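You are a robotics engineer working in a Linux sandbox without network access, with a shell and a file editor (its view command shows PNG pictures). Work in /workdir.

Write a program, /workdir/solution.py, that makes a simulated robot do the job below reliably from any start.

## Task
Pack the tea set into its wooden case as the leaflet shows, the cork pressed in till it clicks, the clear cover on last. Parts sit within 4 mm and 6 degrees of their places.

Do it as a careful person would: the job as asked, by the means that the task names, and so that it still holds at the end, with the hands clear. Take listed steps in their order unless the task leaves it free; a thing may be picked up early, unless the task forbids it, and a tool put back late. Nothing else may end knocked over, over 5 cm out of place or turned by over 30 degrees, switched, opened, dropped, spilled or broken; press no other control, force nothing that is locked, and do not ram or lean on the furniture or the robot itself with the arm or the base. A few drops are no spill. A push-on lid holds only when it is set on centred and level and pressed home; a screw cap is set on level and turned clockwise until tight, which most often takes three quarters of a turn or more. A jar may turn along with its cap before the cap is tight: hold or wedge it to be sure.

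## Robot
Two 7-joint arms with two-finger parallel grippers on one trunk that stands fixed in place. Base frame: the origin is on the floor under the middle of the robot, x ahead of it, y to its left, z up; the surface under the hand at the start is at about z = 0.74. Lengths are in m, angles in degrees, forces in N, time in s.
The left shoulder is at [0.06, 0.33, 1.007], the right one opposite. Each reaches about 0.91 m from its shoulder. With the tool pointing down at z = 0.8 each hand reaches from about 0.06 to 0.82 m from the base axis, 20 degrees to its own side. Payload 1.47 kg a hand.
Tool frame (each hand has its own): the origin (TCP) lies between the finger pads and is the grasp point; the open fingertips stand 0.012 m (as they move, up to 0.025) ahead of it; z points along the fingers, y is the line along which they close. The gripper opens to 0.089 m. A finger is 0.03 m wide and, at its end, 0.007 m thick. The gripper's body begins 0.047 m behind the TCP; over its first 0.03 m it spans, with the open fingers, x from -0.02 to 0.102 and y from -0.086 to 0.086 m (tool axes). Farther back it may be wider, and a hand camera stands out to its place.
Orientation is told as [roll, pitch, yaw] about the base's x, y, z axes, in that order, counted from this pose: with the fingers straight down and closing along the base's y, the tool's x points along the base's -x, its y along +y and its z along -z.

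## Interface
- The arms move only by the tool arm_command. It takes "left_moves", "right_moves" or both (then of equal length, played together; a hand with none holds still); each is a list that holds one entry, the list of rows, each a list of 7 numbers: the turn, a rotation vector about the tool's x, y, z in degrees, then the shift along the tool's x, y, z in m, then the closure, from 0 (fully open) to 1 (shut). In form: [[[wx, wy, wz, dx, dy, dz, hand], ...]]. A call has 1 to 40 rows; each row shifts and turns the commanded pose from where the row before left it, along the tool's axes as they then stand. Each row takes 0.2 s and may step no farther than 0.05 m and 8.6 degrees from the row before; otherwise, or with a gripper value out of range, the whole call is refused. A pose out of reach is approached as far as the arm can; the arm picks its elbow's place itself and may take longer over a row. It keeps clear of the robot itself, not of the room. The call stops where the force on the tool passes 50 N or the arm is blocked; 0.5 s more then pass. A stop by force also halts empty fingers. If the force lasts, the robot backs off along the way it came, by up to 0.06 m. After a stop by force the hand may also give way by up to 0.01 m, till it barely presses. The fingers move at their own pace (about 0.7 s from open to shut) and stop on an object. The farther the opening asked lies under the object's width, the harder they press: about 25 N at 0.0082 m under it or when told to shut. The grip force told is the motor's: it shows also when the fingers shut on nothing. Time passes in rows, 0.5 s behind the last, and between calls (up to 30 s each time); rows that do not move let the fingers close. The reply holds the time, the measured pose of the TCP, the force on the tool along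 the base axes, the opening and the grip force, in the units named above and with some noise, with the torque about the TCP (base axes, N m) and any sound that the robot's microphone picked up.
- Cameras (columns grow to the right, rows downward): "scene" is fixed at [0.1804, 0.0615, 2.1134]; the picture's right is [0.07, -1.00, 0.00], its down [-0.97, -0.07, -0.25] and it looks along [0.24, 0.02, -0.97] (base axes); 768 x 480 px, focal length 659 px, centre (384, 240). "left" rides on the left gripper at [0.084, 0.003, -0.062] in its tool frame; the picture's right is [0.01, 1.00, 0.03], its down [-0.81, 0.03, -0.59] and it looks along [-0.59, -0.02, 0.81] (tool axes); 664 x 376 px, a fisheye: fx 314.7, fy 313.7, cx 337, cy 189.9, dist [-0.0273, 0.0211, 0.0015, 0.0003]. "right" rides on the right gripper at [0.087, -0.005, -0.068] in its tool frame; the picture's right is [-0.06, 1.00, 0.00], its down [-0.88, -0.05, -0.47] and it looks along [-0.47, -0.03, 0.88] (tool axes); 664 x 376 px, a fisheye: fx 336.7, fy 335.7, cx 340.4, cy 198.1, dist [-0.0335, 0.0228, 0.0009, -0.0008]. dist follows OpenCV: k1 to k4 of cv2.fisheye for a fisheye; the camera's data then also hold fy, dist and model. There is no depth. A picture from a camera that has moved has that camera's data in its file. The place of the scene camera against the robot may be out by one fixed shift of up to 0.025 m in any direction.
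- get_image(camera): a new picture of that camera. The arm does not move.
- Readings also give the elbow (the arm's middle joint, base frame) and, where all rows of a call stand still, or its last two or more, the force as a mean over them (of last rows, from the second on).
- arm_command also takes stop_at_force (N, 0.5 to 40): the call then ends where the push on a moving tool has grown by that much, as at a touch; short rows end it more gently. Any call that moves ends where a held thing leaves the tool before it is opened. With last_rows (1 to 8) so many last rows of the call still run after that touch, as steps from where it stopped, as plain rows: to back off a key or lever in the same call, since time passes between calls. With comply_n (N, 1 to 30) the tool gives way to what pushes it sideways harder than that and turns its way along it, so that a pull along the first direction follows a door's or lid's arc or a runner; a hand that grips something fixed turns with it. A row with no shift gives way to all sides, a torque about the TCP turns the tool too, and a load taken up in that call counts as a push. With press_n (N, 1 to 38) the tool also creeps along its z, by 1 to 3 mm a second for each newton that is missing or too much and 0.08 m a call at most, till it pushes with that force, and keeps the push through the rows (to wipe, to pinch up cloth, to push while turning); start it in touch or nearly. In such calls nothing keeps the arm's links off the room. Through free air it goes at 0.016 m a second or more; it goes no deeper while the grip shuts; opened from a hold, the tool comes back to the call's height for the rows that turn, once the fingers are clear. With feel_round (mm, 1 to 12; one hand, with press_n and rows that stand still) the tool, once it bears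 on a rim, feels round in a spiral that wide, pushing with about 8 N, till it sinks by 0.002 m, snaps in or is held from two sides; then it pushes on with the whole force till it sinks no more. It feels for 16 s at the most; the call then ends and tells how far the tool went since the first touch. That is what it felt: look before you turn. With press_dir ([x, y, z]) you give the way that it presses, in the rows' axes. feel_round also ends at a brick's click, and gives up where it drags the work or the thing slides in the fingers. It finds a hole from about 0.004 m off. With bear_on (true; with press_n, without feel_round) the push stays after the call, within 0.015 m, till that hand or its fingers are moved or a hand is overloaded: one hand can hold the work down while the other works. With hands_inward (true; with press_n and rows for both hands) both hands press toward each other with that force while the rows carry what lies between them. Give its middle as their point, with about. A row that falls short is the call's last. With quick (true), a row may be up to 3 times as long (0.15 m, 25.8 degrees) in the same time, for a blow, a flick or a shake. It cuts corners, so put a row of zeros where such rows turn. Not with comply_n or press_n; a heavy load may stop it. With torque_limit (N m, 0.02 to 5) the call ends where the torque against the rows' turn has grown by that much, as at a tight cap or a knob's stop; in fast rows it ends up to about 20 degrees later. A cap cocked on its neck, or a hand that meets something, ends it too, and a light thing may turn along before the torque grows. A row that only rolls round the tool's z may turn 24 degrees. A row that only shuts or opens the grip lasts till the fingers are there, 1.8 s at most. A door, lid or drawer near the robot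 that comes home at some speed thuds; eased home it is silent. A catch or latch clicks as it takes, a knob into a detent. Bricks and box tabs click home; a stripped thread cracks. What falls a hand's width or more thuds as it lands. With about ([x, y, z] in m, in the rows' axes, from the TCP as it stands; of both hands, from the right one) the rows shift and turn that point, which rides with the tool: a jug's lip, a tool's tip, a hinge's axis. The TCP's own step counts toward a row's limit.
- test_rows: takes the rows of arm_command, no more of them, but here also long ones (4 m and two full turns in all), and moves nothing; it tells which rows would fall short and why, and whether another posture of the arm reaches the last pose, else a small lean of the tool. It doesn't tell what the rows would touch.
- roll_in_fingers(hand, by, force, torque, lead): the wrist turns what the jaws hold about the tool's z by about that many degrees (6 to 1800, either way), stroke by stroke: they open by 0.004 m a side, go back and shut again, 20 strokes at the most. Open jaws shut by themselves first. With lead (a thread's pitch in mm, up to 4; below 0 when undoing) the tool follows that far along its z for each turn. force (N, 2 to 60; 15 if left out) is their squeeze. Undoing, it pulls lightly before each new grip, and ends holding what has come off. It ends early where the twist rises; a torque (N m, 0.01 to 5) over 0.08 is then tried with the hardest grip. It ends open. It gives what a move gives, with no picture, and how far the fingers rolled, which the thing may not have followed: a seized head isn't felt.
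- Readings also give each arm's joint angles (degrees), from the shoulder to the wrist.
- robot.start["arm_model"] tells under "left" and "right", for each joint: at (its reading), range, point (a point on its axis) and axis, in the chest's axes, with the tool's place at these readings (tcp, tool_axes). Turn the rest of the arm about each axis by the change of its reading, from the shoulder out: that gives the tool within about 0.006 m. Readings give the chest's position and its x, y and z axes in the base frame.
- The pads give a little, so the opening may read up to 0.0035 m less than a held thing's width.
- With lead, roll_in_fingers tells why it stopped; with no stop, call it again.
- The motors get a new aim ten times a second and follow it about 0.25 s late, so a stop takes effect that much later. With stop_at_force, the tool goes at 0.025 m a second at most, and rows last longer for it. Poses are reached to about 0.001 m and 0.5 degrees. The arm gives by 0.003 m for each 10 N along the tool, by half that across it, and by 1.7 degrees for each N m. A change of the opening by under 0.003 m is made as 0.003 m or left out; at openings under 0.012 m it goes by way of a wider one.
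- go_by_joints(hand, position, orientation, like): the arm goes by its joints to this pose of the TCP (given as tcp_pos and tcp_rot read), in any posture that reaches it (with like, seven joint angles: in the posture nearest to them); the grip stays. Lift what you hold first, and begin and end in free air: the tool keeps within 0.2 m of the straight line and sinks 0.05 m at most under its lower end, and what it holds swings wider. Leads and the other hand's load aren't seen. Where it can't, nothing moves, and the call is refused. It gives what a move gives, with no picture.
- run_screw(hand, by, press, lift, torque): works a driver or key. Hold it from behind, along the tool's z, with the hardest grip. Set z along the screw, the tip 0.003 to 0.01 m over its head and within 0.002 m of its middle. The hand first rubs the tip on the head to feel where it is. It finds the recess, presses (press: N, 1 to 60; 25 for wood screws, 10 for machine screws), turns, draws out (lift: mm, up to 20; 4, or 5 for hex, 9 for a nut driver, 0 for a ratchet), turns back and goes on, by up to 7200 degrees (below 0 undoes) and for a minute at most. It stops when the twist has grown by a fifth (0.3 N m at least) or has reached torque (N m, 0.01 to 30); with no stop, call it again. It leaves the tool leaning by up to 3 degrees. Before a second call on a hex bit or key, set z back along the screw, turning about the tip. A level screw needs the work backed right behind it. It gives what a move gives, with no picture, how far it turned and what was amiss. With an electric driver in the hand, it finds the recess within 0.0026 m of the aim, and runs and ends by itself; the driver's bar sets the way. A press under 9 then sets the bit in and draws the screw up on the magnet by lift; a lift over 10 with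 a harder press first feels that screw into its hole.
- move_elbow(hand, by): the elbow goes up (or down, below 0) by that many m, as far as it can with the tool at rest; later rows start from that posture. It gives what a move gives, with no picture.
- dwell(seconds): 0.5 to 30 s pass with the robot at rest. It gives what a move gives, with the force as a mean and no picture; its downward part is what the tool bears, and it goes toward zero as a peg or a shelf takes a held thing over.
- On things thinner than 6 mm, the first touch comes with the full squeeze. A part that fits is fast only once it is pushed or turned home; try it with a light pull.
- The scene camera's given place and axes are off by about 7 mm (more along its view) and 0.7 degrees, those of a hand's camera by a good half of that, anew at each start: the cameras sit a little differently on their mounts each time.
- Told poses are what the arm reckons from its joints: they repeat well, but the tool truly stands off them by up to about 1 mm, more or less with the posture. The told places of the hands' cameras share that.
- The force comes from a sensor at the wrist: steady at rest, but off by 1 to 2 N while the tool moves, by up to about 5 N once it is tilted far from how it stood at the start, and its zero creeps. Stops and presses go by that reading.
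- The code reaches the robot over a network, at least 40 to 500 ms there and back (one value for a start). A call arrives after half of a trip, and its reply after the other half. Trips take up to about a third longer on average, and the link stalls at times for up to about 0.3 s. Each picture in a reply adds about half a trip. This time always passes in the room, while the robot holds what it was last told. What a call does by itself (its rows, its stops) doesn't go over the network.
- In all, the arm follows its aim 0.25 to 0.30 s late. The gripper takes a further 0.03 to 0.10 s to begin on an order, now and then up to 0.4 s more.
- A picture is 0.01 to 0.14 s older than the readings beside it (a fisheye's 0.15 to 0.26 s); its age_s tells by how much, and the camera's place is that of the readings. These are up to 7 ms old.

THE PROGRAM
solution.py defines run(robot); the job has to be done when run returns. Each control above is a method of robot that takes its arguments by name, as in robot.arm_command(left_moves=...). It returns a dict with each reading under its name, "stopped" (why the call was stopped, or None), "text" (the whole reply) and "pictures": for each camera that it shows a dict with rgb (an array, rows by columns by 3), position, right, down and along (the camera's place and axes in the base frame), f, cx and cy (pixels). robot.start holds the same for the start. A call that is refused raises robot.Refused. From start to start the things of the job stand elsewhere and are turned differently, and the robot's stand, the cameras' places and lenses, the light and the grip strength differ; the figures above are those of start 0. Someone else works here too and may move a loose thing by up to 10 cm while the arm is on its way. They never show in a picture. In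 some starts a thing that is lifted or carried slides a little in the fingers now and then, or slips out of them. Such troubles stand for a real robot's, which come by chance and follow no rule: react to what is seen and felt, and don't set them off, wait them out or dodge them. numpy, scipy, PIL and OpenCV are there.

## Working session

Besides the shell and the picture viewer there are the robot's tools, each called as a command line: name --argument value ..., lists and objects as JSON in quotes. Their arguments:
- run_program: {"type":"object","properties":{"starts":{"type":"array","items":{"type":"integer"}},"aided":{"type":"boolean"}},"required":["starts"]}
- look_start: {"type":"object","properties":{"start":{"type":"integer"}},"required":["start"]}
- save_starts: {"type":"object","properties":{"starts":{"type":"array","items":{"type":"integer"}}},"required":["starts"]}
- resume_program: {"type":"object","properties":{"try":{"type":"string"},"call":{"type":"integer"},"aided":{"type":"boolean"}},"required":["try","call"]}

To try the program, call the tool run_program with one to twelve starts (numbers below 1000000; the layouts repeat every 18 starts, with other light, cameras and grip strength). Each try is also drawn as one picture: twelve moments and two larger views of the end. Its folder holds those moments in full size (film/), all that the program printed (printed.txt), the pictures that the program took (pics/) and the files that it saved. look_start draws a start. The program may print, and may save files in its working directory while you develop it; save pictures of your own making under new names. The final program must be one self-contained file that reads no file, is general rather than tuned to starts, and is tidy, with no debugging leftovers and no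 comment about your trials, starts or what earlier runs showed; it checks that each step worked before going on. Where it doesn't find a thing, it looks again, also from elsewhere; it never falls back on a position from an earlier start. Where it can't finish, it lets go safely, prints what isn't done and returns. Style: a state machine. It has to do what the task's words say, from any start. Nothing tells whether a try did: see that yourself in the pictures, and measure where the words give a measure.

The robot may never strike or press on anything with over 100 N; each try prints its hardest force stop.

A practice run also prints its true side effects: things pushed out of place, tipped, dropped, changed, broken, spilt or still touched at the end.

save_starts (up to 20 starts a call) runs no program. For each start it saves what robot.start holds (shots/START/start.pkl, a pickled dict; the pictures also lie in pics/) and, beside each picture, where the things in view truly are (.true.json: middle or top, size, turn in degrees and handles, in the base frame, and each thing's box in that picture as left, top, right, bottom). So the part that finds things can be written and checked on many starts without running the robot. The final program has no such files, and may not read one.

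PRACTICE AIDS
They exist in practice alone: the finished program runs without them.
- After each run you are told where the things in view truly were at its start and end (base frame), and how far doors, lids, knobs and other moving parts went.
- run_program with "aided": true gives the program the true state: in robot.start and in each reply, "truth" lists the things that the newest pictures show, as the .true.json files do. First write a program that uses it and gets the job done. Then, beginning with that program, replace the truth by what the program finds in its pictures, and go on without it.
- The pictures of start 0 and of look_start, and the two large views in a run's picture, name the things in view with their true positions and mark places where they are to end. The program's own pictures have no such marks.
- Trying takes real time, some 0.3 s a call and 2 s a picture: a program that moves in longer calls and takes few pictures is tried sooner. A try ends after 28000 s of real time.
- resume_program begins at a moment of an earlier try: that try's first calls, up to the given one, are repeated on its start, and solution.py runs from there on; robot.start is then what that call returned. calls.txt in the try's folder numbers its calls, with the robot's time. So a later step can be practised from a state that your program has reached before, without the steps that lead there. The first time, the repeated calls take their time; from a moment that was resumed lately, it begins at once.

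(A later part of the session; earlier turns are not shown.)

```bash
cd /workdir; cat src/g_plan.py; sed -n 1,250p src/h_pack.py
```

```text
# ---------------------------------------------------------------- choosing a grasp

@dataclass
class Grasp:
    hand: Hand
    hold: np.ndarray        # the tool's pose in the part's frame
    spin: float             # the turn of the part on its place, one under which it looks the same
    cost: float


def wide_opening(thing):
    """The opening for taking a thing."""
    return thing.kind.width * thing.mm + (8 if thing.kind in DIVIDERS else 12) * MM


def loose_opening(thing):
    """The opening for letting go of a thing."""
    return max(thing.kind.width * thing.mm + 6 * MM, 13 * MM)


def solids_near(things, position, reach=0.2):
    return [solid for thing in things if length((thing.position - position)[:2]) < reach + thing.kind.radius * thing.mm
            for solid in thing.solids()]


def as_gripped(tool, place, hold):
    """A thing's pose in the tool frame once the pads have squared it up between them."""
    relative = inverse(tool @ FINGERS_DOWN) @ place
    pitch = np.degrees(np.arctan2(relative[0, 2], relative[2, 2]))
    return FINGERS_DOWN @ pose(relative[:3, 3] * (1, 0, 1), pitch=pitch) @ pose(yaw=-yaw_of(hold @ FINGERS_DOWN))


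def strain(hand, tool, opening, solids):
    """The cost of a pose, for little room round the gripper and for an awkward arm."""
    room = clearance(transform(tool, hand_points(opening)), solids) / MM
    roll, distance = abs(hand.roll_for(tool)), hand.bearing(tool[:3, 3])[1]
    if roll > 166 or room < -1:
        return np.inf
    return 12 * np.exp(-room / 1.5) + np.exp(-room / 10) + (roll / 166) ** 12 + 2 * (distance / 0.72) ** 8


def takes(hands, thing, others):
    """The ways to take a thing, as (cost, hand, hold, its pose in the tool frame), cheapest first."""
    kind, solids, ways = thing.kind, solids_near(others, thing.position), []
    for hand, (offset, fingertips, cost), turn in product(hands, kind.grips, range(0, 360, kind.grip_turn)):
        height = fingertips * thing.mm + fingertip(kind.width * thing.mm)
        hold = pose(yaw=turn) @ pose((-offset * thing.mm, 0, height)) @ FINGERS_DOWN
        tool, lean = hand.eased(thing.pose @ hold)
        askew = abs(np.degrees(np.arcsin(tool[2, 1])))
        if lean <= 20 and askew <= 6:
            cost += strain(hand, tool, wide_opening(thing), solids) + 0.3 * lean + askew
            ways.append((cost, hand, hold, as_gripped(tool, thing.pose, hold)))
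    return sorted((way for way in ways if np.isfinite(way[0])), key=lambda way: way[0])


def plan_grasp(hands, thing, goal, others, limit=np.inf):
    """The cheapest grasp with which one hand takes the thing and sets it at the goal, if any."""
    solids, best = solids_near(others, goal[:3, 3]), None
    for cost, hand, hold, held in takes(hands, thing, others):
        if cost >= limit:
            break
        for spin in range(0, 360, thing.kind.period):
            tool = goal @ pose(yaw=spin) @ inverse(held)
            if min(hand.slack(tool) + hand.slack(raised(tool, thing.kind.hover))) >= 0:
                swing = abs(hand.roll_for(tool) - hand.roll_for(thing.pose @ hold))
                total = cost + strain(hand, tool, loose_opening(thing), solids) + swing / 300
                if total < limit:
                    best, limit = Grasp(hand, hold, spin, total), total
    return best


def lookout(hand, worker, part, others):
    """A pose from which the hand's camera sees the face of the part that the worker holds."""
    solids = solids_near(others, part.position, 0.35)
    gripper = [faces(transform(worker.tool, hand_points(worker.opening)))]
    inward = -np.sign(hand.shoulder[1])
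    ways = []
    for apart, past in product(range(55, 170, 5), (0, 20, -20)):
        direction = worker.bearing(part.position)[0] + inward * apart
        position = transform(pose(part.position, direction), (-0.22, 0, 0.11))
        tool = pose(position, direction + past, -22) @ FINGERS_DOWN
        body = transform(tool, hand_points(FULL_OPENING))
        if (min(hand.slack(tool)) > 0.01 and abs(hand.roll_for(tool)) < 158
                and clearance(body, solids) > 0.025 and clearance(body, gripper) > 0.05):
            unseen = hidden((tool @ hand.mount)[:3, 3], part.points(part.kind.skin) - 0.03 * UP, solids).mean()
            edge_on = np.cos(np.radians(direction - yaw_of(part.pose))) ** 4
            swing = abs(hand.roll_for(tool) - hand.roll)
            ways.append((unseen + 2 * edge_on + (45 / apart) ** 4 + abs(past) / 200 + swing / 1500, tool))
    if not ways:
        raise Trouble("the other hand finds no place to watch from")
    return min(ways, key=lambda way: way[0])[1]


# ---------------------------------------------------------------- the state machine

@dataclass(eq=False)
class Step:
    kind: Kind
    seat: tuple             # in the case, seen from its label: x to the right, y to the back
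    yaw: float = 0.0
    on: Kind = None         # the part that it is centred on
    entry: float = 0.0      # how far above its seat it can first touch something
    thing: Thing = None     # the part that was put there
    done: bool = False
    attempts: int = 0


def leaflet_steps():
    back, front = CELL / 2, -CELL / 2
    return [Step(LONG, (0, 0, FLOOR), entry=23),
            *(Step(SHORT, (side * CELL / 2, 0, FLOOR), 90, entry=28) for side in (1, -1)),
            Step(CADDY, (CELL, back, FLOOR)), Step(FROG, (0, back, FLOOR)), Step(MUG, (-CELL, back, FLOOR)),
            Step(CORK, (CELL, back, 52.5), on=CADDY, entry=8), Step(INFUSER, (-CELL, back, 24), on=MUG, entry=30),
            Step(LID, (-CELL, back, 58), on=INFUSER, entry=8),
            *(Step(CUP, (column * CELL, front, FLOOR)) for column in (0, 1, -1)),
            Step(COVER, (0, 0, FLOOR), entry=23)]


class Packer:
    """Each state is a method that returns the next state, or raises Trouble to go to recover."""

    TABLE_GUESS, SURVEY_HEIGHT, HOVER = 0.74, 1.0, 0.06
    MOST_ATTEMPTS, MOST_SETBACKS, MOST_SURVEYS = 6, 16, 4
    NUDGES = (0, 0, 1, -1, 0.5, -0.5, 1.8, -1.8)    # mm to the side, for each try at a seat

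    def __init__(self, robot):
        self.robot = robot
        self.hands = [Hand(robot, side) for side in ("left", "right")]
        self.steps = leaflet_steps()
        self.things, self.views = [], []
        self.case = self.table = None
        self.hand = self.watcher = None
        self.watcher_offset = np.zeros(3)
        self.step = self.part = self.grasp = None
        self.origin = None      # where the part was taken from
        self.spot = None        # where it is to go, if not to its seat
        self.reviewed = False
        self.surveys = self.tries = self.setbacks = 0

    def run(self):
        state = self.survey
        while state:
            note("state", state.__name__, self.part.kind.name if self.part else "")
            try:
                state = state()
            except (Trouble, self.robot.Refused) as trouble:
                note("TROUBLE", state.__name__, trouble)
                print(f"Setback in {state.__name__}: {trouble}.")
                self.setbacks += 1
                state = None if state == self.finish else self.recover
        missing = [step.kind.name for step in self.steps if not step.done]
        print("Not done: " + ", ".join(missing) + "." if missing else "The tea set is packed.")

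    # ---- helpers

    @property
    def others(self):
        return [thing for thing in self.things if thing is not self.part]

    @property
    def packed(self):
        return [step.thing for step in self.steps if step.thing]

    def missing(self):
        kinds = [step.kind for step in leaflet_steps()]
        for thing in self.things:
            if thing.kind in kinds:
                kinds.remove(thing.kind)
        return kinds

    def use(self, hand):
        for other in self.hands:
            if other is not hand:
                other.park()
        if hand.twist > 60 and hand.held is None:
            hand.park()
        self.hand, self.watcher = hand, None

    def look_from(self, x, y, pitch):
        hand = self.hand
        direction, distance = hand.bearing(np.array([x, y]))
        distance = np.clip(distance, 0.3, 0.62 - 0.004 * pitch)
        position = transform(pose((*hand.shoulder[:2], self.SURVEY_HEIGHT), direction), (distance, 0, 0))
        hand.travel(hand.facing(position, pitch), self.SURVEY_HEIGHT)
        hand.play([hand.aim])
        return hand.look()

    def move_over(self, goal):
        """Travels to the goal, as low as the things on the way allow."""
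        hand, table = self.hand, self.case.position[2]
        points = hand_points(hand.opening)[::3]
        if hand.held is not None:
            points = np.r_[points, transform(scaled(hand.held, self.part.mm), self.part.kind.skin)]
        solids = [solid for thing in (self.things if hand.held is None else self.others) for solid in thing.solids()]
        for z in np.arange(table + 0.08, table + 0.3, 0.01):
            swept = np.concatenate([transform(tool, points) for tool in hand.arc(goal, z)])
            if swept[:, 2].min() > table + 0.066 and clearance(swept, solids) > 0.012:
                break
        hand.travel(goal, max(z, min(goal[2, 3], hand.aim[2, 3])))

    def seat_of(self, step):
        seat = self.case.pose @ pose(np.array(step.seat) * self.case.mm, step.yaw)
        for below in self.packed:
            if below.kind is step.on:
                seat[:2, 3] += (1 if step.kind is CORK else 0.6) * (below.position - seat[:3, 3])[:2]
        return seat

    def misfit(self, step):
        """How far the step's part is from its seat, as a share of what is allowed."""
        miss = step_between(self.seat_of(step), step.thing.pose)
        turn = abs(wrapped(miss[5], step.kind.period)) * (step.kind.period > 15)
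        return max(length(miss[:2]) / (4 * MM), turn / 6)

    def goal(self):
        """Where the part is to end."""
        return (self.seat_of(self.step) if self.spot is None else self.spot) @ pose(yaw=self.grasp.spin)

    def put_pose(self, height=0.0):
        """The tool's pose with the part at a height over its goal."""
        return self.goal() @ pose((0, self.NUDGES[self.tries] * MM, height)) @ inverse(self.hand.held)

    def above_place(self):
        return self.hand.tool[2, 3] - self.put_pose()[2, 3]

    def move_case(self, place):
        """Takes note of the case's new place; what is packed in it goes along."""
        change = standing(place, self.case.position[2]) @ inverse(self.case.pose)
        for thing in [self.case] + self.packed:
            thing.pose = change @ thing.pose

    def follow_case(self, view):
        """Measures the case anew. Tells whether it is still about where it was."""
        place, found = measure(self.case, [view], self.things, (1.5, 1.5, 0.2, 0.03, 0.03, 0.7))
        if found.support > 0.7 and found.count > 60:
            self.move_case(place)
        note("target case", np.round(found.x * np.r_[[1000] * 3, 1, 1, 1], 1), round(found.support, 2), found.count)
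        return found.support > 0.45

    def side_view(self):
        view = self.watcher.look()
        view.tool = shifted(view.tool, self.watcher_offset)
        return view

    def sight(self):
        """Measures where the part's seat is, and how the part sits in the fingers."""
        part, hand, view = self.part, self.hand, self.hand.look()
        part.pose = view.tool @ hand.held
        if self.spot is None:
            self.follow_case(view)
            for below in [thing for thing in self.packed if thing.kind is self.step.on]:
                place, found = measure(below, [view], self.things, (2, 2, 0.2, 0, 0, 0))
                if found.support > 0.75 and found.count > 25:
                    below.pose = standing(place, below.position[2])
                note("target", below.kind.name, np.round(found.x[:3] * 1000, 1), round(found.support, 2), found.count)
        others, stages = self.others, [([view], (2, 0.3, 1, 0.1, 3, 0.2))]
        if self.watcher:
            side = self.watcher.look()
            self.watcher_offset = arm_offset(side, view, part)
            side.tool = shifted(side.tool, self.watcher_offset)
            others.append(Thing(JAWS, view.tool, MM))
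            stages = [([side], (3, 0, 3, 0, 4, 0)), ([view, side], (1, 0.3, 0.5, 0.1, 0.5, 0.2))]
        for views, spread in stages:
            place, found = measure(part.bare() if self.watcher else part, views, others, spread, view.tool @ pose((0, 0, 0.015)))
            if found.support > GOOD_FIT:
                part.pose, hand.held = place, inverse(view.tool) @ place
            note("held", np.round(found.x * np.r_[[1000] * 3, 1, 1, 1], 1), round(found.support, 2), found.count)

    # ---- states

    def survey(self):
        """Looks over the whole table with both hands, from other places each time."""
        self.views = views = []
        ahead, aside, _ = transform(pose(yaw=130 * self.surveys), (0.07 * bool(self.surveys), 0, 0))
        self.surveys += 1
        for hand in self.hands:
            self.use(hand)
            outward = np.sign(hand.shoulder[1])
            for x, y, pitch, opening in ((0.40, 0.22, 10, 1), (0.47, 0.35, 20, 0.02), (0.60, 0.30, 5, 1),
                                         (0.57, 0.06, 0, 1), (0.45, 0.04, 20, 0.02)):
                hand.set_opening(opening, wait=False)
                views.append(self.look_from(x + ahead, 0.12 + outward * (y + aside), pitch))
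            if not self.things:
                calibrate_on_fingers(hand, blended([view for view in views if view.hand is hand]))
        return self.take_stock if self.things else self.calibrate

    def calibrate(self):
        views = self.views
        case = find_case(views, self.TABLE_GUESS)
        for hand in reversed(self.hands):
            self.use(hand)
            hand.set_opening(0.06, wait=False)
            direction, distance = hand.bearing(case.position)
            position = transform(pose((*hand.shoulder[:2], case.position[2] + 0.17), direction), (min(distance, 0.68), 0, 0))
            for turn in (-40, -160, -280):
                hand.travel(pose(position, direction + turn) @ FINGERS_DOWN, position[2] + 0.02)
                views.append(hand.look())
        learn_colour("table", case.points(lathe((150, 0), (175, 0), (200, 0))), views)
        learn_colour("brown", case.points(lathe((20, FLOOR), (40, FLOOR))), views)
        blends = {hand: blended([view for view in views if view.hand is hand]) for hand in self.hands}
        found = calibrate_on_case(case, views, blends)
        note("case", round(found.support, 2), round(case.mm / MM, 3))
        if found.support < 0.6:
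            raise Trouble("the case does not show clearly")
        self.case, self.things = case, [case] + find_leaflet(views, case)
        return self.take_stock

    def take_stock(self):
        case, views = self.case, self.views
        found = find_parts(self.missing(), Chart(views, case.position, (0.4, 0.65), 2.5 * MM), case, self.things)
        self.things += found
        dividers = [thing for thing in found if thing.kind in DIVIDERS]
        if len(dividers) > 1:
            middle = np.mean([thing.position for thing in dividers], axis=0)
            self.things.append(Thing(REST, pose((*middle[:2], case.position[2]), yaw_of(dividers[0].pose)), case.mm))
        if not self.step:
            self.table = faces(np.concatenate([thing.points(thing.kind.corners)[:, :2] for thing in self.things]))
        for thing in found:
            if thing.kind is CADDY:
                learn_colour("red", thing.points(lathe((21, 45))), views)
            if thing.kind is LONG:
                learn_colour("tan", thing.points(block(range(-90, 91, 5), (0,), (24,))), views)
        note("found", len(self.things), hands={h.side: (h.mount, h.white, h.palette) for h in self.hands})
        return self.survey if self.missing() and self.surveys < 3 else self.choose

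    def choose(self):
        self.step = step = next((step for step in self.steps if not step.done), None)
        if not step or step.attempts == self.MOST_ATTEMPTS or self.surveys > self.MOST_SURVEYS:
            return self.finish
        if step.kind is COVER and not step.thing and not self.reviewed:
            return self.review
        step.attempts += 1
        self.reviewed = False
        loose = [thing for thing in self.things if thing.kind is step.kind and thing not in self.packed]
        if not loose and not step.thing:
            return self.survey
        plans = []
        for self.part in [step.thing] if step.thing else loose:
            grasp = plan_grasp(self.hands, self.part, self.seat_of(step), self.others)
            plans.append((grasp.cost if grasp else np.inf, self.part, grasp))
        cost, self.part, self.grasp = min(plans, key=lambda plan: plan[0])
        self.spot = None
        note("plan", self.part.kind.name, round(cost, 1))
        return self.approach if cost < 12 else self.choose_stopover
```

```bash
cd /workdir; sed -n 251,500p src/h_pack.py; cat dev/hooks.py dev/xk.py dev/x3.py dev/ed.py
```

```text
    def choose_stopover(self):
        """Looks for a free spot on the table from which the part is easier to pack."""
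        part, limit = self.part, self.grasp.cost if self.grasp else np.inf
        solids = [solid for thing in self.others for solid in thing.solids()]
        yaws = (0,) if part.kind.grip_turn == 15 else range(0, 180, 30)
        spots = [self.case.pose @ pose(shift, yaw) for yaw in yaws
                 for shift in block(np.arange(-0.3, 0.31, 0.02), np.arange(-0.26, 0.2, 0.02), (0,))]
        spots.sort(key=lambda spot: max(hand.bearing(spot[:3, 3])[1] for hand in self.hands))
        free = (spot for spot in spots
                if (transform(spot, 0.6 * part.mm * part.kind.corners)[:, :2] @ self.table[:, :2].T + self.table[:, 2]).max() < 0
                and clearance(transform(spot, part.mm * part.kind.skin), solids) > (0.015 if part.kind is COVER else 0.035))
        for spot in islice(free, 4):
            first = plan_grasp(self.hands, part, spot, self.others, limit)
            second = first and plan_grasp(self.hands, replace(part, pose=spot), self.seat_of(self.step), self.others, limit - first.cost)
            if second:
                self.spot, self.grasp, limit = spot, first, first.cost + second.cost
        note("stopover", limit, None if self.spot is None else self.spot[:3, 3])
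        if not self.grasp:
            raise Trouble(f"no hand can bring the {part.kind.name} to its place")
        return self.approach

    def approach(self):
        self.use(self.grasp.hand)
        self.hand.set_opening(wide_opening(self.part), wait=False)
        self.move_over(raised(self.part.pose @ self.grasp.hold, self.HOVER))
        return self.locate

    def locate(self):
        """Measures the part from above, and again from just over it in case it was being moved."""
        part, hand = self.part, self.hand
        for within in (8 * MM, 2 * MM):
            views, expected = [hand.look()], part.pose
            if part.kind is FROG:
                part.pose = facing_pose(part, views, self.others)
            place, found = measure(part, views, self.others, STANDING)
            moved = length((place - expected)[:2, 3])
            if found.support < GOOD_FIT or moved > within:
                note("LOST", round(found.support, 2), found.count, round(moved / MM, 1))
                raise Trouble(f"the {part.kind.name} is not where it was")
            part.pose = standing(place, part.position[2])
            note("locate", round(found.support, 2), found.count, round(moved / MM, 1))
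            if abs(yaw_of(inverse(expected) @ place)) > 8:
                return self.choose
            hand.go(hand.eased(at_height(part.pose @ self.grasp.hold, part.top() + 0.026 + within))[0])
        return self.pick

    def search(self):
        part, hand = self.part, self.hand
        x, y = part.position[:2]
        hand.set_opening(FULL_OPENING, wait=False)
        views = [self.look_from(x + dx, y + dy, 10) for dx, dy in ((0, 0.07), (0, -0.07))]
        found = find_parts([part.kind], Chart(views, part.position, (0.22, 0.22), 2.5 * MM), self.case, self.others)
        self.things, self.part, self.step.thing = self.others + found, None, None
        note("SEARCH", len(found))
        return self.choose if found else self.survey

    def pick(self):
        part, hand = self.part, self.hand
        if hand.feel(hand.eased(part.pose @ self.grasp.hold)[0], 6, 5 * MM):
            raise Trouble(f"the fingers met something at the {part.kind.name}")
        hand.set_opening(0)
        note("grip", round(hand.opening / part.mm, 1), hand.force)
        if hand.opening < 2 * MM or abs(hand.opening - part.kind.width * part.mm) > 4.5 * MM:
            raise Trouble(f"the fingers missed the {part.kind.name}")
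        hand.held = as_gripped(hand.tool, part.pose, self.grasp.hold)
        self.origin, self.step.thing, hand.clicked = part.pose, None, False
        hand.go(hand.eased(raised(hand.aim, 0.03))[0], shift=0.01)
        return self.carry

    def carry(self):
        hand, part = self.hand, self.part
        self.tries = 0
        self.move_over(self.put_pose(part.kind.hover))
        part.pose = hand.tool @ hand.held
        if self.spot is None and part.kind in DIVIDERS:
            self.watcher = next(other for other in self.hands if other is not hand)
            self.watcher.set_opening(FULL_OPENING, wait=False)
            self.watcher.travel(lookout(self.watcher, hand, part, self.others), self.SURVEY_HEIGHT - 0.04)
        return self.aim

    def aim(self):
        hand = self.hand
        self.sight()
        if self.spot is None and self.part.kind is not COVER:
            hand.go(self.put_pose(max(self.step.entry, 28 * (not self.step.on)) * self.case.mm + 0.007))
            self.sight()
        if self.watcher:
            return self.hook_in
        hand.go(self.put_pose(self.above_place() - 2 * MM))
        return self.lower

    def back_off(self):
        note("BLOCKED", round(self.above_place() / MM, 1))
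        self.hand.go(raised(self.hand.aim, self.part.kind.hover - self.above_place()), shift=0.008)
        if self.tries + 1 == len(self.NUDGES):
            raise Trouble(f"the {self.part.kind.name} does not go in")
        self.tries += 1
        return self.aim

    def hook_in(self):
        """Dips the divider's near end into its slot and draws it up to the wall, so the far end clears."""
        hand, mm = self.hand, self.case.mm
        half = self.part.kind.halves[0] * mm
        sense = np.sign(hand.held[0, 0])
        corner = hand.held @ pose((sense * half, 0, 0), 90 - 90 * sense)
        ends = transform(hand.held, ((-half, 0, 0), (half, 0, 0)))

        def station(height, along, dip, aside=0.0):
            swing, slope = np.degrees(np.array((aside, dip)) * MM / (2 * half))
            return (self.put_pose((WALL_TOP - FLOOR) * mm + height * MM)
                    @ corner @ pose((along * MM, 0, 0), swing, slope) @ inverse(corner))

        def reach(goal, shift):
            touched = hand.feel(goal, 2, shift * MM)
            aside = (transform(inverse(goal) @ hand.tool, ends) - ends)[:, 1]
            note("hook", bool(touched), np.round(step_between(goal, hand.tool) * np.r_[[1000] * 3, 1, 1, 1], 1), np.round(aside / MM, 1), hand.force)
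            return not touched

        if not (reach(station(2, -1.5, 7), 2) and reach(station(-4.5, -1.5, 7), 0.6)):
            return self.back_off
        for aside in (0, 1.3, -1.3):
            reach(station(-4.5, 0.9, 7, aside), 1)
            if reach(station(-7, 0.7, 0, aside), 0.35):
                return self.lower
        return self.back_off

    def lower(self):
        hand = self.hand
        entry = self.step.entry * self.case.mm * (self.spot is None)
        touched = False
        for height, shift in ((entry + 3 * MM, 5 * MM), (entry - 6 * MM, MM), (3 * MM, 2 * MM), (-4 * MM, 0.8 * MM)):
            if not touched and -5 * MM < height < self.above_place():
                touched = hand.feel(at_height(hand.aim, self.put_pose(height)[2, 3]), 4, shift)
                note("lower", touched, np.round(step_between(self.put_pose(), hand.tool) * np.r_[[1000] * 3, 1, 1, 1], 1), hand.force)
        return self.back_off if self.above_place() > (4 if self.step.entry else 10) * MM else self.release

    def release(self):
        hand, part = self.hand, self.part
        part.pose, hand.held = hand.tool @ hand.held, None
        hand.set_opening(loose_opening(part))
        hand.go(hand.eased(raised(hand.aim, self.HOVER))[0], shift=0.015)
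        return self.check

    def check(self):
        """Measures where the part came to stand. One that is too far off is taken up again."""
        step, part, views = self.step, self.part, [self.hand.look()]
        if self.spot is None:
            self.follow_case(views[0])
        if self.watcher:
            views.append(self.side_view())
        part.pose = self.goal()
        place, found = measure(part, views, self.others, STANDING)
        if found.support < GOOD_FIT:
            raise Trouble(f"the {part.kind.name} does not stand where it was put")
        part.pose = standing(place, part.position[2])
        note("check", np.round(found.x * np.r_[[1000] * 3, 1, 1, 1], 1), round(found.support, 2), found.count)
        if self.spot is None:
            step.thing = part
            guided = part.kind in DIVIDERS or part.kind is COVER
            if self.misfit(step) < (0.85 if guided or step.attempts > 2 else 0.55):
                if part.kind is CORK:
                    return self.press
                step.done = True
            else:
                note("MISFIT", self.misfit(step))
        return self.choose

    def press(self):
        """Pushes the cork home with the shut fingers, until it is heard to click."""
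        hand, cork = self.hand, self.part
        top = pose(cork.points((0, 0, CORK.height)), yaw_of(hand.aim @ FINGERS_DOWN)) @ FINGERS_DOWN
        over = hand.eased(raised(top, fingertip(0) + 8 * MM))[0]
        hand.set_opening(0)
        hand.go(over, shift=0.02)
        if not hand.feel(raised(over, -15 * MM), 4, 2 * MM):
            raise Trouble("the cork is not under the fingers")
        hand.push(40)
        note("pushed", np.round(hand.tool[:3, 3] / MM, 1), hand.force, hand.clicked)
        hand.go(hand.eased(raised(over, 0.04))[0], shift=0.01)
        self.step.done = hand.clicked
        return self.choose

    def review(self):
        """Before the cover goes on, checks that everything still sits in its place."""
        self.part = None
        self.use(min(self.hands, key=lambda hand: hand.bearing(self.case.position)[1] - 0.2 * (hand is self.hand)))
        self.hand.set_opening(FULL_OPENING, wait=False)
        views = []
        for x in (-50, 50):
            self.move_over(self.hand.facing(self.case.points((x, 10, 160))))
            views.append(self.hand.look())
        self.follow_case(views[-1])
        for step in self.steps[:-1]:
            place, found = measure(step.thing, views, self.things, STANDING)
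            if found.support > GOOD_FIT and found.count > 30:
                step.thing.pose = standing(place, step.thing.position[2])
            step.done = found.support > 0.3 and self.misfit(step) < 0.9
            note("review", step.kind.name, round(found.support, 2), found.count, round(self.misfit(step), 2), "" if step.done else "UNDONE")
        self.reviewed = True
        return self.choose

    def recover(self):
        """After a setback: puts back what the hand holds, or draws back and looks again."""
        hand = self.hand
        if self.setbacks > self.MOST_SETBACKS or self.surveys > self.MOST_SURVEYS:
            return self.finish
        if not self.part:
            return self.survey
        if hand.held is not None:
            self.use(hand)
            self.spot, self.grasp.spin = self.origin, 0
            return self.carry
        if hand.closure == 1:
            self.part.pose = pose((*hand.tool[:2, 3], self.case.position[2]))
            hand.set_opening(max(wide_opening(self.part), hand.opening + 6 * MM))
        hand.go(hand.eased(raised(hand.aim, self.HOVER))[0], shift=0.015)
        self.use(hand)
        return self.search

    def finish(self):
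        hand = self.hand
        if hand.held is not None:
            hand.held = None
            hand.feel(at_height(hand.aim, self.case.position[2]), 4, 3 * MM)
            hand.set_opening(loose_opening(self.part))
        self.use(hand)
        hand.park()


def run(robot):
    Packer(robot).run()


# ---- development hooks (not part of the final program)
import pickle as _pk, sys as _sys, time as _time, traceback as _tb
_LOG = []; _CAP = 700
class _Spy:
    def __init__(self, robot):
        self._r = robot; self.start = robot.start; self.Refused = robot.Refused; self.truth = robot.start.get('truth'); self.n = 0
    def __getattr__(self, name):
        f = getattr(self._r, name)
        def call(**kw):
            if self.n > _CAP: raise RuntimeError('call cap')
            r = f(**kw); self.n += 1
            st = [x.name for x in _tb.extract_stack()[:-1]]
            st = st[len(st) - st[::-1].index('run'):]
            e = {k: v for k, v in r.items() if k not in ('pictures',)}
            e.update(call=name, n=self.n, stack=st, kw={k: (v if 'moves' not in k else len(v[0])) for k, v in kw.items()}, cpu=_time.process_time())
            if r.get('pictures'): e['pics'] = {c: {k: v for k, v in p.items() if k != 'rgb'} for c, p in r['pictures'].items()}
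            h = _sys._getframe(1).f_locals.get('self')
            if hasattr(h, 'side'): e['aim'] = h.aim.copy(); e['side'] = h.side
            if 'truth' in r: self.truth = r['truth']
            if name != 'get_image': e.pop('truth', None)
            _LOG.append(e)
            return r
        return call
def note(*a, **k):
    p = _sys._getframe(1).f_locals.get('self')
    if hasattr(p, 'things'):
        k['world'] = [(t.kind.name, t.pose.copy(), t.mm) for t in p.things]; k['part'] = p.things.index(p.part) if p.part in p.things else None
    if 'things' in k: k['things'] = [(t.kind.name, t.pose.copy(), t.mm) for t in k['things']]
    _LOG.append({'call': 'note', 'text': ' '.join(str(x) for x in a), **k})
_run = run
def run(robot):
    np.set_printoptions(suppress=True, precision=4, linewidth=200)
    try:
        _run(_Spy(robot))
    except Exception:
        x = _sys.exc_info(); print('EXC', repr(x[1]), [(f.name, f.lineno) for f in _tb.extract_tb(x[2])[3:]])
    finally:
        s = {k: v for k, v in robot.start.items() if k != 'pictures'}
        s['pics'] = {c: {k: v for k, v in p.items() if k != 'rgb'} for c, p in robot.start['pictures'].items()}
        _pk.dump((s, _LOG), open('log.pkl', 'wb'))
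_STARTS = {0: [0.5025, 0.4114, 1.0115, 0.4629, -0.0065, 0.9794, 0.3147], 1: [0.3075, 0.4529, 0.9918, 0.4627, 0.0052, 1.0824, 0.3589], 2: [0.3651, 0.5265, 1.0828, 0.4615, 0.0382, 1.0123, 0.3489], 3: [0.4458, 0.4603, 1.0125, 0.4629, -0.0045, 1.0201, 0.3506], 4: [0.4137, 0.4465, 1.08, 0.3895, 0.0434, 1.0728, 0.32880000000000004], 5: [0.3732, 0.2735, 1.0877, 0.3881, -0.0527, 1.0509, 0.32980000000000004], 6: [0.4518, 0.2844, 0.9782, 0.4414, -0.139, 1.0366, 0.3533], 7: [0.1898, 0.7092, 0.994, 0.5012, 0.0153, 1.0072, 0.3162], 8: [0.3761, 0.4556, 1.0858, 0.3855, 0.0664, 1.0807, 0.3503], 9: [0.4265, 0.3807, 1.0244, 0.4618, -0.0341, 1.0377, 0.3504], 10: [0.409, 0.2179, 1.0751, 0.3848, -0.0724, 1.0559, 0.32030000000000003], 11: [0.3605, 0.5206, 1.068, 0.4548, 0.0842, 1.0332, 0.3476], 12: [0.4712, 0.4343, 0.9918, 0.4623, 0.0244, 0.9934, 0.35710000000000003], 13: [0.3712, 0.5073, 1.0847, 0.4615, 0.0377, 0.9885, 0.3236], 14: [0.4201, 0.3296, 1.0089, 0.4609, -0.0417, 1.015, 0.3281], 15: [0.3551, 0.4633, 1.0908, 0.4588, 0.061, 0.9861, 0.3439], 16: [0.3632, 0.4652, 1.093, 0.4622, 0.017, 1.0724, 0.3476], 17: [0.3809, 0.0907, 1.077, 0.5585, -0.3262, 1.0116, 0.3552], 18: [0.3815, 0.3826, 1.0707, 0.4566, -0.0732, 0.9848, 0.3424], 19: [0.3823, 0.4711, 1.0095, 0.3838, 0.0772, 1.0589, 0.3317], 20: [0.3784, 0.49, 1.0828, 0.463, 0.0202, 0.9783, 0.3306], 21: [0.3975, 0.3969, 1.0893, 0.39, -0.0327, 1.071, 0.331], 22: [0.284, 0.4017, 1.013, 0.4627, 0.0146, 0.9976, 0.317], 23: [0.451, 0.3444, 1.0514, 0.506, -0.0887, 1.017, 0.30689999999999995], 24: [0.4613, 0.2675, 0.995, 0.4385, -0.148, 0.9849, 0.333], 25: [0.1894, 0.7087, 0.9845, 0.537, 0.0131, 0.9841, 0.3175], 26: [0.4077, 0.4939, 1.0644, 0.4627, 0.0132, 1.0899, 0.35669999999999996], 27: [0.4635, 0.4429, 1.0441, 0.4533, -0.0973, 1.018, 0.3267], 28: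 [0.428, 0.319, 1.0484, 0.495, -0.09, 1.0227, 0.3177], 29: [0.4376, 0.4995, 1.0487, 0.3895, 0.0407, 1.0713, 0.3425], 30: [0.4464, 0.4598, 0.9898, 0.4629, 0.0037, 0.9872, 0.3495], 31: [0.3679, 0.5513, 0.9874, 0.4616, 0.0371, 1.0083, 0.3547], 32: [0.4736, 0.4422, 1.0888, 0.385, -0.07, 1.0769, 0.334], 33: [0.3726, 0.5214, 1.0897, 0.4619, 0.0295, 1.0492, 0.3291], 34: [0.3988, 0.4295, 1.0796, 0.4624, 0.0148, 1.0287, 0.3195], 35: [0.4413, 0.1398, 1.0438, 0.4055, -0.2227, 1.0428, 0.3503], 36: [0.4452, 0.4134, 1.033, 0.4605, -0.0511, 0.9933, 0.32580000000000003], 37: [0.4168, 0.4872, 1.0142, 0.5183, 0.0086, 0.9834, 0.33030000000000004], 38: [0.1866, 0.71, 1.0626, 0.4605, 0.045, 0.9935, 0.3552], 39: [0.4576, 0.448, 1.0201, 0.4624, -0.0212, 1.0686, 0.32339999999999997], 40: [0.362, 0.4991, 1.0942, 0.4627, -0.008, 1.0914, 0.3374], 41: [0.3813, 0.2625, 1.0883, 0.4592, -0.0623, 1.0054, 0.3346], 42: [0.385, 0.2568, 1.084, 0.4885, -0.1607, 0.9822, 0.33080000000000004], 43: [0.1889, 0.7095, 1.0913, 0.4622, 0.0097, 1.0776, 0.321], 44: [0.3541, 0.5025, 1.0577, 0.4571, 0.0725, 0.9896, 0.3462], 45: [0.3858, 0.3695, 1.0741, 0.4619, -0.0313, 0.9894, 0.3192], 46: [0.3892, 0.2504, 1.0831, 0.4566, -0.0769, 1.0218, 0.3549], 47: [0.4556, 0.4805, 0.994, 0.39, 0.0363, 1.053, 0.3461], 48: [0.4386, 0.4674, 1.0324, 0.3906, -0.0264, 1.0636, 0.339], 49: [0.3506, 0.4182, 1.0152, 0.3905, 0.0283, 1.0776, 0.3323], 50: [0.3749, 0.2712, 1.0889, 0.4622, -0.0298, 1.0197, 0.3349], 51: [0.367, 0.5252, 1.0879, 0.3889, 0.0478, 1.0595, 0.3342], 52: [0.3606, 0.5293, 1.0921, 0.4626, 0.0193, 1.0634, 0.3569], 53: [0.4424, 0.1375, 1.0355, 0.4189, -0.1975, 1.0904, 0.32830000000000004], 54: [0.4562, 0.4141, 0.9891, 0.3887, -0.0485, 1.0609, 0.3336], 55: [0.4378, 0.483, 1.0636, 0.3887, 0.0485, 1.067, 0.3404], 56: [0.4329, 0.4984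, 1.0649, 0.4621, 0.0228, 1.0166, 0.3551], 57: [0.4356, 0.3706, 1.0001, 0.5412, -0.0403, 1.0292, 0.3442]}
def _number(robot): s = robot.start; return min(_STARTS, key=lambda n: length(np.r_[s['left_tcp_pos'], s['right_tcp_pos'], s['pictures']['left']['f'] / 1000] - _STARTS[n]))
# drop test: parts are let go during the carry, looked at, and left
_rng = np.random.default_rng()
_carry = Packer.carry
def _drop_carry(self):
    hand, part = self.hand, self.part
    if not hasattr(self, '_set'):
        self._set = {36: [CADDY, FROG, MUG, CUP, CORK, INFUSER, LID], 34: [CORK, LID, CUP, FROG, COVER], 40: [FROG, INFUSER, LID, CUP, COVER], 38: [LID, CUP, COVER], 41: [LONG, SHORT, CADDY, MUG, CUP, FROG, CORK, INFUSER, LID, COVER]}[_number(self.robot)]
    if self.spot is not None or part.kind not in self._set: return _carry(self)
    self.tries = 0
    goal = self.put_pose(part.kind.hover); Z = []
    tr = hand.travel; hand.travel = lambda g, z: Z.append(z); self.move_over(goal); del hand.travel
    poses = hand.through(hand.arc(goal, Z[0]) + [goal] * 4)
    far = _rng.choice([-1, -1, 0.01, 0.03, 0.06])
    k = next((i for i, p in enumerate(poses) if length((p - goal)[:2, 3]) < far), len(poses) - 2)
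    rows = []
    for i, g in enumerate(poses):
        s = step_between(hand.aim, g); hand.aim = g
        rows.append([float(v) for v in (*s[3:], *s[:3], 1 if i < k else 1 - max(hand.opening + 0.005, 0.012) / FULL_OPENING)])
    for i in range(-len(rows) % 40 and len(rows) % 40 - 40, len(rows), 40):
        hand.read(self.robot.arm_command(**{f"{hand.side}_moves": [rows[max(i, 0):i + 40]]}))
    hand.held = None; hand.aim = hand.tool
    note("DROP", part.kind.name, far)
    hand.set_opening(FULL_OPENING, wait=False)
    position = at_height(goal, self.case.position[2] + part.kind.height * part.mm + 0.12)[:3, 3]
    direction = hand.bearing(position)[0]
    for roll in sorted((-120, 0, 120), reverse=bool(hand.roll > 0)):
        hand.travel(pose(position, direction + roll - 180) @ FINGERS_DOWN, position[2]); hand.look()
    note("DROPPED")
    part.pose = self.goal(); self.step.thing, self.step.done = part, True; self.reviewed = True
    return self.finish if COVER not in self._set and self.step is self.steps[-2] else self.choose
Packer.carry = _drop_carry
def sub(f,*pairs):
    p='/workdir/src/'+f+'.py';s=open(p).read()
    for a,b in zip(pairs[::2],pairs[1::2]):
        assert s.count(a)==1,(f,s.count(a),a[:70])
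        s=s.replace(a,b)
    open(p,'w').write(s)
def method(f,name,new):
    """replaces a def (top level or method) by new text ('' deletes)"""
    import ast
    p='/workdir/src/'+f+'.py';s=open(p).read();L=s.split('\n')
    n=[x for x in ast.walk(ast.parse(s)) if isinstance(x,(ast.FunctionDef,ast.ClassDef)) and x.name==name]
    if len(n)>1: n=[x for x in n if x.col_offset==len(new.lstrip('\n'))-len(new.lstrip())]
    assert len(n)==1,(name,len(n));n=n[0]
    a=min([n.lineno]+[d.lineno for d in n.decorator_list])-1
    if new: L[a:n.end_lineno]=new.strip('\n').split('\n')
    else: del L[a:n.end_lineno+(1 if n.col_offset else 2)]
    open(p,'w').write('\n'.join(L))
```

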